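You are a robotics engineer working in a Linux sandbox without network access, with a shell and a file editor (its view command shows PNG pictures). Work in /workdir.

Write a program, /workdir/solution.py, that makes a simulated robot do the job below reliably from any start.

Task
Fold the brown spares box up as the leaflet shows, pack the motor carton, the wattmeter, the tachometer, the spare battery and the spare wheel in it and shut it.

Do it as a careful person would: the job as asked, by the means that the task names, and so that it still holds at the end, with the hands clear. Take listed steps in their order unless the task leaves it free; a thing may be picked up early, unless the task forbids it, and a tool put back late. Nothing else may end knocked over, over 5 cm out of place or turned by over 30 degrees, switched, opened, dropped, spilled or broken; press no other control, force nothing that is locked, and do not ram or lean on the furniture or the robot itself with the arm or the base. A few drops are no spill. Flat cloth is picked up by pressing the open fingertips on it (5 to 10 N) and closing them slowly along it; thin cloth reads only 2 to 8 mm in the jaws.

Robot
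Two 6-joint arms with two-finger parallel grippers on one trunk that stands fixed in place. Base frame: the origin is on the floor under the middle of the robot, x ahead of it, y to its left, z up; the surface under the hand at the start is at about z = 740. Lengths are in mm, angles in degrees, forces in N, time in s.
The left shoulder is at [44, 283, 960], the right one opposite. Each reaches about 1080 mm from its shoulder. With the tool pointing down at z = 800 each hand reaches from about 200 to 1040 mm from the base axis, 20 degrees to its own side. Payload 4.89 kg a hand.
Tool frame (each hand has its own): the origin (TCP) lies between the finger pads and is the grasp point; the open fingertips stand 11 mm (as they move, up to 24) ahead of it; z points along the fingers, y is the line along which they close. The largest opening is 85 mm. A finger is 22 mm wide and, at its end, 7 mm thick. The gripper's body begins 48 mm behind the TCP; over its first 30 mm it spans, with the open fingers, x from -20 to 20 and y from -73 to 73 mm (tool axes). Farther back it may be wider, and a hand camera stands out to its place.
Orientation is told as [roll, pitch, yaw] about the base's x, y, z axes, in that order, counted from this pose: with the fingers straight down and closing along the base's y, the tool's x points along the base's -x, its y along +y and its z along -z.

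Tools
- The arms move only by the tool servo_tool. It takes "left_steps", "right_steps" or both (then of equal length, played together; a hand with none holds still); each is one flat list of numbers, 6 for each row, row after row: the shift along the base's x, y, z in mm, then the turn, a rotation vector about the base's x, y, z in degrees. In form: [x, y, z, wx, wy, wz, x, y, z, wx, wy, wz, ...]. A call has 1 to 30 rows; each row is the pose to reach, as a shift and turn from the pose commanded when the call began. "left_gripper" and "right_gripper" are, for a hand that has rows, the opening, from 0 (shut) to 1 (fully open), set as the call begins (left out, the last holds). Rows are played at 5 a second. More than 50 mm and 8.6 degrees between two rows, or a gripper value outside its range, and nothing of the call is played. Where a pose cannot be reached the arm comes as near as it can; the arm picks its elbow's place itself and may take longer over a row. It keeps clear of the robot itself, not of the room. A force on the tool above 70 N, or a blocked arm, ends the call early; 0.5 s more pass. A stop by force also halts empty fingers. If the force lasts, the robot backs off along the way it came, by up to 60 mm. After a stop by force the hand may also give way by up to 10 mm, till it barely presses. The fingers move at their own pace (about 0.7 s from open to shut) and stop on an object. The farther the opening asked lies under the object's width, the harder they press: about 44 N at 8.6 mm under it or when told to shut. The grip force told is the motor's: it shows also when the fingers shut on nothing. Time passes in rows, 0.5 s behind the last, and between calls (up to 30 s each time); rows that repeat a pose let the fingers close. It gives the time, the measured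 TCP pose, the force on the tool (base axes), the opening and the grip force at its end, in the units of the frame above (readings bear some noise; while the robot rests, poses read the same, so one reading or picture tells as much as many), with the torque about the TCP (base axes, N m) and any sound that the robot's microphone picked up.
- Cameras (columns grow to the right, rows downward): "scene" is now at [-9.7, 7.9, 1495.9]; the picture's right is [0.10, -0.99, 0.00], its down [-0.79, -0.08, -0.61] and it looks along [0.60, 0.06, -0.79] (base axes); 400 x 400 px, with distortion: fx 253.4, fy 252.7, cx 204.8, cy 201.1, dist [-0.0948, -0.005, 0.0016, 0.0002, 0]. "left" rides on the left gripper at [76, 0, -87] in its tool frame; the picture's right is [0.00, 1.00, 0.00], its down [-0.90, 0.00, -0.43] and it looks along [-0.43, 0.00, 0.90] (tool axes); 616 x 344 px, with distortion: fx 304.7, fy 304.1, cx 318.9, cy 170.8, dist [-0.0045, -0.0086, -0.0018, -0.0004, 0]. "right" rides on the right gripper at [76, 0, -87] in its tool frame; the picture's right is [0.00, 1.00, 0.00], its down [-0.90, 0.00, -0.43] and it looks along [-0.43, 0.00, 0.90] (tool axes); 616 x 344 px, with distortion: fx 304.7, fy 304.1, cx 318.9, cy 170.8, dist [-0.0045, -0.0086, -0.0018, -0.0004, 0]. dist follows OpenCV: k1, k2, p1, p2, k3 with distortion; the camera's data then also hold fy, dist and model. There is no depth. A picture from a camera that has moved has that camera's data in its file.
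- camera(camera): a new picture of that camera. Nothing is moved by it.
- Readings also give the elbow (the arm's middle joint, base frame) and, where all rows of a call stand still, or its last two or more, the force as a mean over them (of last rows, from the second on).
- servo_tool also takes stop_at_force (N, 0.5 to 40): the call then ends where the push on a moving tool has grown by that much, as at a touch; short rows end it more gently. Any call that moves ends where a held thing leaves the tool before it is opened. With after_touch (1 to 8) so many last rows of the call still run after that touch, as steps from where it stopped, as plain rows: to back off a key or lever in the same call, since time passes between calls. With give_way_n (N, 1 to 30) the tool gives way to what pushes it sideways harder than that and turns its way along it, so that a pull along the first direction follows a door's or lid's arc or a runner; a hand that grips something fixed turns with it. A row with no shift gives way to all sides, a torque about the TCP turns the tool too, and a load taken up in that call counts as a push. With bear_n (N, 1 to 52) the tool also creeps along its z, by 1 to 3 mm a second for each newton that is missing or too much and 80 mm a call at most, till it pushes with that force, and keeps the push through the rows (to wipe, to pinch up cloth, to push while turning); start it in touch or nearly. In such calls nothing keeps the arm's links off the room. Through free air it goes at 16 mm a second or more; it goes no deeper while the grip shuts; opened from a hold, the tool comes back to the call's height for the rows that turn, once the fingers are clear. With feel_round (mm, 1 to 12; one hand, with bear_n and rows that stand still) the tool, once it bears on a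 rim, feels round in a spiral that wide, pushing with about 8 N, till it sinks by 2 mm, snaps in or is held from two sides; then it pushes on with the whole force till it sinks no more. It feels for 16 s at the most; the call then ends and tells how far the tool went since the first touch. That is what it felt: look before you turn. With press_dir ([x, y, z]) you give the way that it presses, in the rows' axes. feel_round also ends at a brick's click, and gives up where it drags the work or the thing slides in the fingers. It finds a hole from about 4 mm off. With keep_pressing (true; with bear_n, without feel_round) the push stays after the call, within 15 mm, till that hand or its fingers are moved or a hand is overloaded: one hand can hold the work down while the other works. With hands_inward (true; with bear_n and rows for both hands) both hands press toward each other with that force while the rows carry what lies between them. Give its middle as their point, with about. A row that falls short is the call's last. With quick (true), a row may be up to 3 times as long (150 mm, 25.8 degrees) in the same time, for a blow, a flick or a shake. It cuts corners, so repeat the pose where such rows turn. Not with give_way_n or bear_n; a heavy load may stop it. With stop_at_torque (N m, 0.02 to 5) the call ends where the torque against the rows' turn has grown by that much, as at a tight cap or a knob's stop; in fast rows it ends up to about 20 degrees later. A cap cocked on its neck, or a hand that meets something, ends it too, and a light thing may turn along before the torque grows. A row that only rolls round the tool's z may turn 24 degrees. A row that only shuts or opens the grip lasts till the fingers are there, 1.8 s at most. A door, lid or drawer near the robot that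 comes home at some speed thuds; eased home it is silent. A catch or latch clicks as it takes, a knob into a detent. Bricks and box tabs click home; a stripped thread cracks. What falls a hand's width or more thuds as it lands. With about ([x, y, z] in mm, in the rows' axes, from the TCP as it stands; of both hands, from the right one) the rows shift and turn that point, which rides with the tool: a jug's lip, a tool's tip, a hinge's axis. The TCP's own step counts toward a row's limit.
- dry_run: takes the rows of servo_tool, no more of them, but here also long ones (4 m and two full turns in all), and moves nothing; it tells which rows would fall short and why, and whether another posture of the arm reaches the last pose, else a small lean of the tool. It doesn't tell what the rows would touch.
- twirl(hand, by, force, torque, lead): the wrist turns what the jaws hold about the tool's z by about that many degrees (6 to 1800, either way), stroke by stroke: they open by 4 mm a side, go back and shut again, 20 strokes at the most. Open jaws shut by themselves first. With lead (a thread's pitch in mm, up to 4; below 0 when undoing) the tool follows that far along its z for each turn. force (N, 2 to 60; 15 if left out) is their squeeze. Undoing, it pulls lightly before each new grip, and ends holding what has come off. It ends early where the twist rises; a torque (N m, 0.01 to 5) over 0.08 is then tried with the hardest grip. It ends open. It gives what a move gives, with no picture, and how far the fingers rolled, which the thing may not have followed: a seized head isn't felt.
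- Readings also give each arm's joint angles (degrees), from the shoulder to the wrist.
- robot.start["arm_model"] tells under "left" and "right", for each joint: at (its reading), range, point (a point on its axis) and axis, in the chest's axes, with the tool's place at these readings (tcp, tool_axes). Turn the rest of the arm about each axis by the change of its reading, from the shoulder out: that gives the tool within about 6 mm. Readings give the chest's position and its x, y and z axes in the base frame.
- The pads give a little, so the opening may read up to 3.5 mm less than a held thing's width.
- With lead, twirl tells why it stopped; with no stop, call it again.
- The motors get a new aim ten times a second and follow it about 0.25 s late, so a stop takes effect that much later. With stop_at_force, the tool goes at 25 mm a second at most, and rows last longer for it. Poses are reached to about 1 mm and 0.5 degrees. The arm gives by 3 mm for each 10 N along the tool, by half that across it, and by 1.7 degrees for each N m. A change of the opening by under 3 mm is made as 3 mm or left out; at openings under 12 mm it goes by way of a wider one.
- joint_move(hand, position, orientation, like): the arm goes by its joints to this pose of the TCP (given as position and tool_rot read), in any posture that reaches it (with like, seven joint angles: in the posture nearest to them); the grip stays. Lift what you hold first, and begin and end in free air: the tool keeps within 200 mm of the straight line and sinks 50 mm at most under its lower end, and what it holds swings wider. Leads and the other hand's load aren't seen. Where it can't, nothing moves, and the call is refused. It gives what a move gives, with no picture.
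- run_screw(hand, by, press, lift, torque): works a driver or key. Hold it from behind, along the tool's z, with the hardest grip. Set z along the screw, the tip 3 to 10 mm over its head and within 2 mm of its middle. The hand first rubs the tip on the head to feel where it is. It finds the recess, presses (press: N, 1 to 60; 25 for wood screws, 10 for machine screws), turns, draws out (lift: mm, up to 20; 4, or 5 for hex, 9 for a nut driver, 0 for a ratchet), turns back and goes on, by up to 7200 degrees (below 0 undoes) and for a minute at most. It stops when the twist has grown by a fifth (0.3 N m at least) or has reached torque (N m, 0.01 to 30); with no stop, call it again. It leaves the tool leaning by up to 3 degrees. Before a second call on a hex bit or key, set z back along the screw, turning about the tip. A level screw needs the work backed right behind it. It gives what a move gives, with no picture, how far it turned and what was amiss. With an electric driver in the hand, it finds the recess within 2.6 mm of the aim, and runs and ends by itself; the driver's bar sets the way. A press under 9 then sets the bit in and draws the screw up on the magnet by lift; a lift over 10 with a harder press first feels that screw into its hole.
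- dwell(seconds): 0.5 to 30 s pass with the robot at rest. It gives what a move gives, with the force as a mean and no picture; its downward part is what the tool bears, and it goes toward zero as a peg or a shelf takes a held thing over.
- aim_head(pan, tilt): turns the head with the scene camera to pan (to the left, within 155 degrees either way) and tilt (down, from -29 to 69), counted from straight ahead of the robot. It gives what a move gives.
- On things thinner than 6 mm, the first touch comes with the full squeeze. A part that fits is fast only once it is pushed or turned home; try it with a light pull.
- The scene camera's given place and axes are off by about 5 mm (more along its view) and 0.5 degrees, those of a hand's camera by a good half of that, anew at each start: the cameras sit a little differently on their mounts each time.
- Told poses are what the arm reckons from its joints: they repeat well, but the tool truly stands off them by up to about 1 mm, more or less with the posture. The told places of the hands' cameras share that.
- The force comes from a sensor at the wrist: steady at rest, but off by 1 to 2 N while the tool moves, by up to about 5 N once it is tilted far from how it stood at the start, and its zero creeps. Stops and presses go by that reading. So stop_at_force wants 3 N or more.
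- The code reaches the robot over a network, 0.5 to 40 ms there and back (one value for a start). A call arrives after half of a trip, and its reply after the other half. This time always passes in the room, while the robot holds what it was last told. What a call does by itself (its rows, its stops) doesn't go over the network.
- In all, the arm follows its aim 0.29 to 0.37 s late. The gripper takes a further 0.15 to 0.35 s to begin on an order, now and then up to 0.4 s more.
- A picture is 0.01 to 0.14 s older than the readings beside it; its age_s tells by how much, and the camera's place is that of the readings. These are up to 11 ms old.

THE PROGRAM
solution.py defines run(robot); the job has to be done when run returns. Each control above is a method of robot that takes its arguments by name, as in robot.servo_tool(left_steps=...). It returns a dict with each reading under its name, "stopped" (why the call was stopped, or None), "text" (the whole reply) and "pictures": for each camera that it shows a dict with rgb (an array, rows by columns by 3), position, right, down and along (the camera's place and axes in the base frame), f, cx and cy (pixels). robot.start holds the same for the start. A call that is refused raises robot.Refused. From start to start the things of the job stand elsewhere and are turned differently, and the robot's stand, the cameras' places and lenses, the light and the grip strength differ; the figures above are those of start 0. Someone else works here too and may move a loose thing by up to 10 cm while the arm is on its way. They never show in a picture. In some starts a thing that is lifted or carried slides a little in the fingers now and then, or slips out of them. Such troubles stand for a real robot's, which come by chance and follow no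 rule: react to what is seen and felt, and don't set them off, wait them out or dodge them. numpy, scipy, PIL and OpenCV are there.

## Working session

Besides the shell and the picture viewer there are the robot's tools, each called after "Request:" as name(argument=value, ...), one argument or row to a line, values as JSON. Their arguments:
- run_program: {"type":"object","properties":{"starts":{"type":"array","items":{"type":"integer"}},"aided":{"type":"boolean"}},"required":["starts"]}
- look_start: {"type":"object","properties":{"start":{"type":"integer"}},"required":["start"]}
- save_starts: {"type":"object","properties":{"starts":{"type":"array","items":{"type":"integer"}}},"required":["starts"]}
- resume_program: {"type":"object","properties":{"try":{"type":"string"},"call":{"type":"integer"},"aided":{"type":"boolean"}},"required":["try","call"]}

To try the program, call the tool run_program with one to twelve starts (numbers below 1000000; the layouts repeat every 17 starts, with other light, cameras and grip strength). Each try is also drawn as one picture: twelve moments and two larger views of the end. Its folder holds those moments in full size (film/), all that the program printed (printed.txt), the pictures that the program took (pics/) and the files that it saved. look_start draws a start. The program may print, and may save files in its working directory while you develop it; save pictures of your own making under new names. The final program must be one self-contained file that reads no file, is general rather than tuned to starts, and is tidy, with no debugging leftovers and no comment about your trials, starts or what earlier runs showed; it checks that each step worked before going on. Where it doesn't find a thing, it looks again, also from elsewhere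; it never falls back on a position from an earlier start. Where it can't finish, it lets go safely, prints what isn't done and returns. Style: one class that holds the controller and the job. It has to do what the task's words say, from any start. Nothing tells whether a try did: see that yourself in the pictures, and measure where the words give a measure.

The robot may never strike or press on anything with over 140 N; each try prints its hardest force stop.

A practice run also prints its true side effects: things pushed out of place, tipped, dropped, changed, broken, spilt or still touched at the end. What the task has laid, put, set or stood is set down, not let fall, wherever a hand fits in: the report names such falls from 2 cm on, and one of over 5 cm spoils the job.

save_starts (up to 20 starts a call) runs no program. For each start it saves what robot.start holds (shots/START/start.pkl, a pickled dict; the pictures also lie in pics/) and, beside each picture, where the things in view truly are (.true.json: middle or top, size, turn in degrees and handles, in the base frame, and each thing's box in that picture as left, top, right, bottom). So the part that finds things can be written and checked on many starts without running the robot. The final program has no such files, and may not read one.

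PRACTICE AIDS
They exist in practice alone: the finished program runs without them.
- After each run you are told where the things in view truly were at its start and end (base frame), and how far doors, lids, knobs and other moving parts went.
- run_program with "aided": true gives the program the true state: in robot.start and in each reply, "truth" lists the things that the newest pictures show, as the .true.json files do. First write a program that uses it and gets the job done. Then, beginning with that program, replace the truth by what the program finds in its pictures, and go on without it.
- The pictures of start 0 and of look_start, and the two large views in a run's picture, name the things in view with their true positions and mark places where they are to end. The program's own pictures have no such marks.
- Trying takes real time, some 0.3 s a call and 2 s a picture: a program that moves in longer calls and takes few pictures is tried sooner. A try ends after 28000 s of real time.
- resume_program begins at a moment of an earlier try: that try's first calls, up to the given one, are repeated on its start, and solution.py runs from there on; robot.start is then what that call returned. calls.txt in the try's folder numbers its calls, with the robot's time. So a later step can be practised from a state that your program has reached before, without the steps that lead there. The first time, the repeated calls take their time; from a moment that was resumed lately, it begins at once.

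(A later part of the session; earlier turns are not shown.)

```bash
cd /workdir && wc -l sol/core.py && sed -n 1,480p sol/core.py
```

```text
1200 sol/core.py
"""Folds the spares box as its leaflet shows, packs five spares into it and shuts it.

Work is done in the box frame: origin under the middle of the base, u across the blank
(away from the robot), v along it (from the lid to the front wall), z up. A hand's pose is
(tip, R): the point where the shut fingertips end, and the tool's axes as columns.
Lengths are in mm, angles in degrees, forces in N.
"""
import itertools

import cv2
import numpy as np
from scipy.optimize import least_squares
from scipy.spatial.distance import cdist
from scipy.spatial.transform import Rotation

U, V, Z = np.eye(3)
HANDS = ("left", "right")
OTHER = {"left": "right", "right": "left"}
SIDE_OF = {"left": 1, "right": -1}
DOWN = np.diag([-1.0, 1.0, -1.0])
TIP = 24.0              # from the TCP to the ends of the shut fingers
PAD = 11.0              # half the width of a finger
FULL = 85.0             # widest opening
TABLE_Z = 740.0
BOARD = 15.0            # thickness of the packing board
CARD = 3.0
RIM = 55.0              # height of the finished walls
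PITCH = 47.0            # lean at which the palm reaches a wall's top before the fingers reach the base


def mirrored(half):
    return half + [(-u, v) for u, v in reversed(half)]


def flipped(outline, su, sv=1):
    return [(su * u, sv * v) for u, v in outline]


SIDE = [(91.5, -94.5), (145.5, -94.5), (145.5, 94.5), (91.5, 94.5)]
EAR = [(95, 94.5), (143.7, 94.5), (143.7, 134), (133.7, 154), (95, 154)]
WING = [(88, -157), (101, -161.5), (112, -171.5), (122, -185), (133, -207), (133, -310.5), (88, -327)]
# name: (parent, point on the crease, way from the crease to the free edge, outline on the flat blank)
PANELS = {
    "base": (None, (0, 0), (0, 1), mirrored([(91.5, -96.5), (91.5, 96.5)])),
    "near side": ("base", (-91.5, 0), (-1, 0), flipped(SIDE, -1)),
    "far side": ("base", (91.5, 0), (1, 0), SIDE),
    "near front ear": ("near side", (0, 94.5), (0, 1), flipped(EAR, -1)),
    "far front ear": ("far side", (0, 94.5), (0, 1), EAR),
    "near back ear": ("near side", (0, -94.5), (0, -1), flipped(EAR, -1, -1)),
    "far back ear": ("far side", (0, -94.5), (0, -1), flipped(EAR, 1, -1)),
    "front wall": ("base", (0, 96.5), (0, 1), mirrored([(93, 96.5), (93, 150)])),
    "wall top": ("front wall", (0, 150), (0, 1), mirrored([(89, 150), (89, 156)])),
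    "inner wall": ("wall top", (0, 156), (0, 1), mirrored(
        [(89, 156), (87.3, 208.6), (68, 208.6), (66, 211.6), (35, 211.6), (33, 208.6)])),
    "back wall": ("base", (0, -96.5), (0, -1), mirrored([(91.5, -150), (91.5, -96.5)])),
    "lid": ("back wall", (0, -150), (0, -1), mirrored([(88.3, -333.8), (88.3, -150)])),
    "near wing": ("lid", (-88, 0), (-1, 0), flipped(WING, -1)),
    "far wing": ("lid", (88, 0), (1, 0), WING),
    "flap": ("lid", (0, -333.4), (0, -1), mirrored([(70.7, -378.5), (82.7, -333.4)])),
}
# name: (range of hue, least saturation, size of the coloured part, size, berth in the box, way of its length there)
SPARES = {
    "motor carton": ((-20, 16), 0.42, (60, 45, 23), (60, 45, 23), (-47, 33), 0),
    "wattmeter": ((195, 238), 0.42, (78, 42, 21), (78, 42, 21), (35, -49), 90),
    "tachometer": ((245, 305), 0.3, (78, 42, 21), (78, 42, 21), (-35, -49), 90),
    "spare battery": ((34, 68), 0.62, (88, 34, 22), (88, 34, 22), (0, -43), 90),
    "spare wheel": ((-20, 18), 0.42, (27, 27, 17), (52, 52, 17), (30, 45), 90),
}


def vec(*a):
    return np.array(a, float)


def unit(a):
    return a / np.maximum(np.linalg.norm(a, axis=-1, keepdims=True), 1e-9)


def cos(deg):
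    return np.cos(np.radians(deg))


def sin(deg):
    return np.sin(np.radians(deg))


def wrap(deg, period=360):
    return (deg + period / 2) % period - period / 2


def turn(rotvec_deg):
    return Rotation.from_rotvec(rotvec_deg, degrees=True).as_matrix()


def rotvec(R):
    return Rotation.from_matrix(R).as_rotvec(degrees=True)


def tool(twist=0.0, about_u=0.0, about_v=0.0):
    """Tool axes: pointing down with the camera on the near side, twisted about z, then leant."""
    return turn(vec(about_u, about_v, 0)) @ turn(Z * twist) @ DOWN


def tool_angles(R):
    axis = np.cross(-Z, R[:, 2])
    lean = unit(axis) * np.degrees(np.arctan2(np.linalg.norm(axis), -R[2, 2]))
    x = turn(-lean) @ R[:, 0]
    return vec(wrap(np.degrees(np.arctan2(-x[1], -x[0])) + 45) - 45, lean[0], lean[1])


def holding(point, R, local):
    """The pose that puts a point of the hand (tool axes, from the tip) on a point in space."""
    return point - R @ local, R


def finger_end(opening):
    """Where the fingers end along the tool's z, from the tip: they draw back as they open."""
    return np.sqrt(57.5 ** 2 - (opening / 2 - 5.7) ** 2) - 57.2


class BoxPacker:
    def __init__(self, robot):
        self.robot = robot
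        self.state = robot.start
        self.shoulder = {h: vec(*self.state["chest position"]) + self.state["arm_model"][h]["point"][0]
                         for h in HANDS}
        self.command = {h: self.measured(h) for h in HANDS}
        self.home = dict(self.command)
        self.pinning = None
        self.clicks = 0
        self.mount = {camera: np.zeros(6) for camera in HANDS + ("scene",)}
        self.board_z = TABLE_Z + BOARD
        self.board = None                           # middle and yaw, half extents
        self.place = vec(0, 0, 0)                   # x, y and yaw of the box frame
        self.angles = dict.fromkeys(PANELS, 0.0)    # how far each crease is folded
        self.slack = {}                             # how unsure those angles are
        self.spares = {}                            # x, y and yaw of each spare
        self.front_hand = "left"

    # ------------------------------------------------------------------ frames

    def to_world(self, points, place=None):
        x, y, yaw = self.place if place is None else place
        return points @ turn(Z * yaw).T + vec(x, y, self.board_z)

    def to_box(self, points, place=None):
        x, y, yaw = self.place if place is None else place
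        return (points - vec(x, y, self.board_z)) @ turn(Z * yaw)

    def measured(self, hand):
        R = Rotation.from_euler("xyz", self.state[hand + "_tool_rot"], degrees=True).as_matrix()
        return vec(*self.state[hand + "_position"]), R @ DOWN

    def pose_of(self, tcp, R):
        return self.to_box(tcp + TIP * R[:, 2]), turn(-Z * self.place[2]) @ R

    def tcp_of(self, tip, R):
        R = turn(Z * self.place[2]) @ R
        return self.to_world(tip) - TIP * R[:, 2], R

    def aim(self, hand):
        return self.pose_of(*self.command[hand])

    def tip(self, hand):
        return self.pose_of(*self.measured(hand))[0]

    def force(self, hand):
        return vec(*self.state[hand + "_contact_force"]) @ turn(Z * self.place[2])

    def opening(self, hand):
        return self.state[hand + "_opening"]

    def board_margin(self, points):
        """How far inside the board's edge these world points lie."""
        middle, half = self.board
        return (half - np.abs(self.to_box(points, middle)[..., :2])).min(-1)

    # ------------------------------------------------------------------ shapes and clearances

    @staticmethod
    def panel_frames(angles):
        frames = {}
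        for name, (parent, crease, out, _) in PANELS.items():
            R, t = frames.get(parent, (np.eye(3), np.zeros(3)))
            fold = turn(vec(out[1], -out[0], 0) * angles[name])
            crease = vec(*crease, CARD / 2)
            frames[name] = R @ fold, t + R @ (crease - fold @ crease)
        return frames

    def box_balls(self, **changes):
        """The raised parts of the box as small balls (u, v, z, radius)."""
        angles = dict(self.angles, **{name.replace("_", " "): a for name, a in changes.items()})
        points = []
        for name, (R, t) in self.panel_frames(angles).items():
            low, high = np.min(PANELS[name][3], 0), np.max(PANELS[name][3], 0)
            grid = [np.linspace(a, b, int((b - a) / 14) + 2) for a, b in zip(low, high)]
            points.append(np.array(list(itertools.product(*grid, [CARD / 2]))) @ R.T + t)
        points = np.concatenate(points)
        points = np.r_[points[points[:, 2] > 12], [vec(0, 0, -500)]]
        return np.c_[points, np.full(len(points), CARD / 2)]

    def arm_shape(self, hand, tip, R, place=None):
        """Wrist centre, first wrist joint, end of the forearm, elbow, and by how much the arm is overtaxed."""
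        shoulder = self.to_box(self.shoulder[hand], place)
        wrist = tip - 266 * R[..., 2]
        away = wrist - shoulder
        radius = np.hypot(away[..., 0], away[..., 1])
        bearing = np.arctan2(away[..., 1], away[..., 0]) + SIDE_OF[hand] * np.arcsin(np.minimum(134 / radius, 1))
        across = np.stack([-np.sin(bearing), np.cos(bearing), 0 * bearing], -1)
        link = unit(np.cross(R[..., 2], across))
        joint = wrist - 100 * link
        forearm = joint + SIDE_OF[hand] * 127 * across
        stretch = np.linalg.norm(forearm - shoulder, axis=-1, keepdims=True)
        along = unit(forearm - shoulder)
        rise = np.sqrt(np.maximum(408 ** 2 - (stretch / 2) ** 2, 0))
        elbow = shoulder + along * stretch * 0.52 + np.cross(along, across) * rise
        roll = np.degrees(np.arccos(np.clip(-(R[..., 0] * link).sum(-1), -1, 1)))
        strain = np.maximum.reduce([stretch[..., 0] - 800, 260 - radius, 3 * (roll - 160)])
        return wrist, joint, forearm, elbow, strain

    def strain(self, hand, poses, place=None):
        tips, axes = map(np.array, zip(*poses))
        return self.arm_shape(hand, tips, axes, place)[-1].max()

    def hand_balls(self, hand, poses, opening):
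        """The gripper, its camera and the wrist at these poses as balls (u, v, z, radius)."""
        w = opening / 2
        fingers = [(0, w + 2, -12, 12), (0, w + 2, -30, 13), (0, 0.9 * w + 12, -52, 16),
                   (0, 0.5 * w + 30, -68, 19), (0, 0.15 * w + 43, -88, 25)]
        local = np.array(fingers + [(x, -y, z, r) for x, y, z, r in fingers] + [
            (0, 0, -90, 25), (0, 0, -130, 40), (0, 0, -170, 42), (0, 0, -210, 45),
            (78, 0, -126, 29), (48, 0, -135, 22), (-36, 0, -126, 24)], float)
        tips, axes = map(np.array, zip(*poses))
        wrist, joint, forearm, elbow, _ = self.arm_shape(hand, tips, axes)
        arm = [wrist, joint, (joint + forearm) / 2] + [forearm + k * (elbow - forearm) for k in (0, 0.25, 0.5, 0.75)]
        centres = np.concatenate([tips[:, None] + local[:, :3] @ axes.transpose(0, 2, 1), np.stack(arm, 1)], 1)
        radii = np.tile(np.r_[local[:, 3], [60] * len(arm)], len(tips))
        return np.c_[centres.reshape(-1, 3), radii]

    @staticmethod
    def gap(a, b):
        return (cdist(a[:, :3], b[:, :3]) - a[:, 3:] - b[:, 3]).min()

    # ------------------------------------------------------------------ motion

    @staticmethod
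    def between(poses, step, spin):
        marks = [np.r_[tip, tool_angles(R)] for tip, R in poses]
        rows = []
        for a, b in zip(marks, marks[1:]):
            d = b - a
            count = max(1, np.linalg.norm(d[:3]) / step, (abs(d[3]) + np.linalg.norm(d[4:])) / spin)
            rows += list(np.linspace(a, b, int(np.ceil(count - 1e-6)) + 1)[1:])
        return [(row[:3], tool(*row[3:])) for row in rows]

    def move(self, hand, path, opening=None, step=40, spin=8, hold=0, **options):
        """Runs the hand through these poses. Tells whether a touch or a lost hold ended it early."""
        rows = [self.tcp_of(*pose) for pose in self.between([self.aim(hand)] + path, step, spin)]
        rows += rows[-1:] * hold
        if opening is not None:
            options[hand + "_gripper"] = float(np.clip(opening / FULL, 0, 1))
        while rows:
            p0, R0 = self.command[hand]
            steps = []
            while rows and len(steps) < 30 and (not steps or np.linalg.norm(steps[-1][3:]) < 160):
                p, R = self.command[hand] = rows.pop(0)
                steps.append(np.r_[p - p0, rotvec(R @ R0.T)])
            self.state = self.robot.servo_tool(**{hand + "_steps": np.round(steps, 3).ravel().tolist()}, **options)
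            self.clicks += (self.state.get("heard") or "").count("click")
            stopped = self.state["stopped"]
            if stopped or "bear_n" in options:
                self.take_stock(hand)
            if stopped and ("stop_at_force" in options or "left the tool" in stopped):
                return True
            if stopped:
                raise RuntimeError(f"the {hand} hand was {stopped}")
        return False

    def take_stock(self, hand):
        """Counts further moves from where the hand truly stands."""
        (p, R), told = self.measured(hand), self.command[hand][1]
        self.command[hand] = p, told if np.linalg.norm(rotvec(R @ told.T)) < 2.5 else R

    def stay(self, hand, opening=None, hold=3, **options):
        return self.move(hand, [self.aim(hand)], opening, hold=hold, **options)

    def shift(self, hand, by, opening=None):
        """Steps clear of what the hand has touched."""
        tip, R = self.aim(hand)
        self.move(hand, [(tip + by, R)], opening, hold=1)
        self.command[hand] = self.measured(hand)

    def route(self, hand, pose, opening, height):
        """Up, across and down, as low as clears the box."""
        (a, Ra), (b, Rb) = self.aim(hand), pose
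        box = self.box_balls()
        for z in np.arange(height, 330, 30):
            path = [(vec(*a[:2], max(a[2], z)), Ra), (vec(*b[:2], max(b[2], z)), Rb)]
            if self.gap(self.hand_balls(hand, self.between(path, 25, 15), opening), box) > 8:
                break
        return path + [pose]

    def travel(self, hand, pose, opening=None, height=85):
        """A move through free air, with the other hand sent out of the way if need be."""
        width = self.opening(hand) if opening is None else opening
        path = self.route(hand, pose, max(width, self.opening(hand)), height)
        self.make_room(hand, self.between([self.aim(hand)] + path, 40, 20), width)
        if self.move(hand, path, opening, step=45, hold=2):
            return True
        if np.linalg.norm(self.tip(hand) - pose[0]) > 8:
            self.command[hand] = self.measured(hand)
            raise RuntimeError(f"the {hand} hand fell short of its goal")
        self.take_stock(hand)
        return False

    def make_room(self, hand, poses, opening):
        other = OTHER[hand]
        needed = self.hand_balls(hand, poses, opening)

        def room(pose):
            return self.gap(needed, self.hand_balls(other, [pose], self.opening(other)))

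        if self.pinning:
            if room(self.aim(other)) < 0:
                raise RuntimeError("the hands would meet")
        elif room(self.aim(other)) < 30:
            home = self.pose_of(*self.home[other])
            parks = [(vec(-60, SIDE_OF[other] * v, 170), DOWN) for v in (260, 340, 420, 520)]
            parks += [(self.to_box(self.shoulder[other] + vec(x, 0, 60)), home[1]) for x in (450, 330)]
            parks = [pose for pose in parks if self.strain(other, [pose]) <= 0]
            park = max(parks, key=lambda pose: min(room(pose), 70))
            self.move(other, self.route(other, park, self.opening(other), 120), step=45, hold=1)
            self.command[other] = self.measured(other)

    def plan_pin(self, hand, spot, region, work, box, lean=20):
        """A pose near this spot from which the hand can hold the card down clear of the other hand's work."""
        (u0, u1), (v0, v1) = region
        spots = [spot] + [vec(u, v, spot[2]) for u in np.linspace(u0, u1, 5) for v in np.linspace(v0, v1, 5)]
        options = []
        for tilt, swing, twist in itertools.product((lean, 10, 30, 40, 50), range(-135, 136, 15), (0, 90, -90, 45, -45)):
            axis = turn(Z * swing) @ U * -SIDE_OF[hand]
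            R = tool(twist, *(axis * tilt)[:2])
            rest = PAD * abs(R[2, 0]) + 7 * abs(R[2, 1])
            awkward = abs(tilt - lean) / 8 + abs(swing) / 45 + abs(twist) / 60
            options += [(awkward + np.linalg.norm(p - spot) / 20, p + Z * rest, R) for p in spots]
        costs, tips, axes = map(np.array, zip(*options))
        strains = self.arm_shape(hand, tips, axes)[-1]
        costs += np.maximum(strains + 20, 0) / 10
        best, least = None, np.inf
        for i in np.argsort(costs):
            if costs[i] >= least:
                break
            if strains[i] > 8:
                continue
            balls = self.hand_balls(hand, [(tips[i], axes[i]), (tips[i] + 60 * Z, axes[i])], 0)
            high = balls[balls[:, 3] > 15]
            clear = min(self.gap(balls, work) - 6, self.gap(balls, box), (high[:, 2] - high[:, 3]).min() - spot[2] - 4)
            cost = costs[i] + max(10 - clear, 0) / 2
            if clear > 1 and cost < least:
                best, least = (tips[i], axes[i]), cost
        if best is None:
            raise RuntimeError("there is no room to hold the card down")
        return best

    def pin(self, hand, pose, force):
        """Holds the card down with the shut fingers till unpin."""
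        tip, R = pose
        self.pinning = hand
        self.travel(hand, (tip + 7 * Z, R), 0)
        self.stay(hand, hold=5, bear_n=force, keep_pressing=True, press_dir=[0, 0, -1])
        if self.force(hand)[2] < force / 2 or abs(self.tip(hand)[2] - tip[2]) > 8:
            raise RuntimeError("the holding hand did not come to rest on the card")

    def unpin(self):
        if self.pinning:
            hand, self.pinning = self.pinning, None
            self.shift(hand, 95 * Z)

    # ------------------------------------------------------------------ pictures

    def picture(self, camera, reply=None):
        pic = dict((reply or self.robot.camera(camera=camera))["pictures"][camera], camera=camera)
        rgb = cv2.GaussianBlur(pic["rgb"].astype(np.float32), (0, 0), 0.7)
        r, g, b = cv2.split(rgb)
        pic["red"] = r
        pic["hsv"] = cv2.cvtColor(rgb / 255, cv2.COLOR_RGB2HSV)
        pic["green"] = ((g > 1.15 * r + 3) & (g > 0.95 * b)).astype(np.float32)
        pic["card"] = ((r > 0.98 * g) & (r < 1.6 * g) & (g > 1.08 * b) & (b > 0.3 * r) & (r > 40)).astype(np.float32)
        return pic

    def picture_from(self, hand, tip, twist=0):
        self.travel(hand, (tip, tool(twist)), FULL)
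        return self.picture(hand)

    def camera_pose(self, pic, mounts=None):
        mount = (mounts or self.mount)[pic["camera"]]
        axes = np.column_stack([pic["right"], pic["down"], pic["along"]])
        return pic["position"] + axes @ mount[:3], axes @ turn(mount[3:])

    def project(self, pic, points, mounts=None):
        eye, axes = self.camera_pose(pic, mounts)
        p = (points - eye) @ axes
        depth = np.maximum(p[..., 2], 1.0)
        x, y = p[..., 0] / depth, p[..., 1] / depth
        k1, k2, p1, p2, k3 = pic["dist"]
        r2 = np.minimum(x * x + y * y, 2.0)
        s = 1 + r2 * (k1 + r2 * (k2 + r2 * k3))
        return np.stack([pic["cx"] + pic["f"] * (x * s + 2 * p1 * x * y + p2 * (r2 + 2 * x * x)),
                         pic["cy"] + pic["fy"] * (y * s + 2 * p2 * x * y + p1 * (r2 + 2 * y * y))], -1)

    def onto_plane(self, pic, pixels, z):
        lens = np.array([[pic["f"], 0, pic["cx"]], [0, pic["fy"], pic["cy"]], [0, 0, 1]])
        flat = cv2.undistortPoints(pixels.reshape(-1, 1, 2).astype(float), lens, np.array(pic["dist"], float))
        eye, axes = self.camera_pose(pic)
        rays = np.c_[flat[:, 0], np.ones(len(flat))] @ axes.T
        return eye + rays * ((z - eye[2]) / np.minimum(rays[:, 2], -0.01))[:, None]

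    @staticmethod
    def sample(image, pixels):
        q = np.clip(pixels, -9, 9999).astype(np.float32).reshape(-1, pixels.shape[-2], 2)
        return cv2.remap(image, q, None, cv2.INTER_LINEAR).reshape(pixels.shape[:-1])

    def top_view(self, pics, xs, ys):
        """Maps of card and of green board, seen from above; rows follow x."""
        grid = np.stack(np.meshgrid(xs, ys, [self.board_z], indexing="ij"), -1)[:, :, 0]
        pixels = [self.project(pic, grid) for pic in pics]
        return [np.max([self.sample(pic[kind], q) for pic, q in zip(pics, pixels)], 0) for kind in ("card", "green")]

    def match_blank(self, pics):
        """The likeliest place of the flat blank anywhere before the robot, and a score up to 2."""
        cell, half = 6.0, 72
        xs, ys = np.arange(-400, 1600, cell), np.arange(-1500, 1500, cell)
        card, green = self.top_view(pics, xs, ys)
        best = -np.inf, None
        for yaw in np.arange(-80, 81, 2.5):
            shape = np.zeros((2 * half + 1,) * 2, np.float32)
            for *_, corners in PANELS.values():
                corners = np.array(corners) @ turn(Z * yaw)[:2, :2].T / cell + half
                cv2.fillPoly(shape, [np.round(corners[:, ::-1]).astype(np.int32)], 1.0)
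            ring = cv2.dilate(shape, cv2.getStructuringElement(cv2.MORPH_ELLIPSE, (9, 9))) - shape
            scores = cv2.matchTemplate(card * (1 - green) - green, shape / shape.sum() - ring / ring.sum(), cv2.TM_CCORR)
            _, score, _, (j, i) = cv2.minMaxLoc(scores)
            best = max(best, (score, (xs[i + half], ys[j + half], yaw)))
        return best[0], vec(*best[1])

    def measure_board(self, pics):
        xs, ys = (np.arange(c - 700, c + 700, 2.0) for c in self.place[:2])
        green = (self.top_view(pics, xs, ys)[1] > 0.5).astype(np.uint8)
        green = cv2.morphologyEx(green, cv2.MORPH_OPEN, np.ones((3, 3)))
        count, labels = cv2.connectedComponents(cv2.dilate(green, np.ones((15, 15))))
        i, j = np.nonzero(green & (labels == np.bincount(labels[green > 0], minlength=count).argmax()))
        middle, size, yaw = cv2.minAreaRect(np.c_[xs[i], ys[j]].astype(np.float32))
        yaw = self.place[2] + wrap(yaw + 90 * (size[0] > size[1]) - self.place[2], 180)
        self.board = vec(*middle, yaw), np.sort(size) / 2

    def silhouette(self, pic, place, angles):
        """Points of the box's outline in a picture: their panels, places on the blank, pixels and normals."""
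        cover = np.zeros(pic["red"].shape, np.float32)
        names, flat, pixels, normals = [], [], [], []
        for name, (R, t) in self.panel_frames(angles).items():
            def shown(points):
                return self.project(pic, self.to_world(points @ R.T + t, place))

            corners = np.c_[PANELS[name][3], np.zeros(len(PANELS[name][3]))]
            hull = np.clip(shown(np.r_[corners, corners + CARD * Z]), -9999, 9999)
            cv2.fillConvexPoly(cover, cv2.convexHull(np.round(hull).astype(np.int32)), 1.0)
            edges = [(a, b, int(np.linalg.norm(b - a) / 6)) for a, b in zip(corners, np.roll(corners, 1, 0))]
            points = np.concatenate([np.linspace(a, b, count + 2)[1:-1] for a, b, count in edges])
            ways = np.concatenate([np.tile(unit(b - a), (count, 1)) for a, b, count in edges])
            low, high = shown(points), shown(points + CARD * Z)
            normal = unit(shown(points + ways) - low) @ [[0, 1], [-1, 0]]
            normal *= np.sign((((low + high) / 2 - hull.mean(0)) * normal).sum(1, keepdims=True))
            top = ((high - low) * normal).sum(1, keepdims=True) > 0
            names += [name] * len(points)
            flat.append(points + top * CARD * Z)
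            pixels.append(np.where(top, high, low))
            normals.append(normal)
        flat, pixels, normals = map(np.concatenate, (flat, pixels, normals))
        beyond = pixels[:, None] + normals[:, None] * vec(2, 3, 4)[:, None]
        keep = ((pixels > 4).all(1) & (pixels < vec(*cover.shape[::-1]) - 5).all(1)
```

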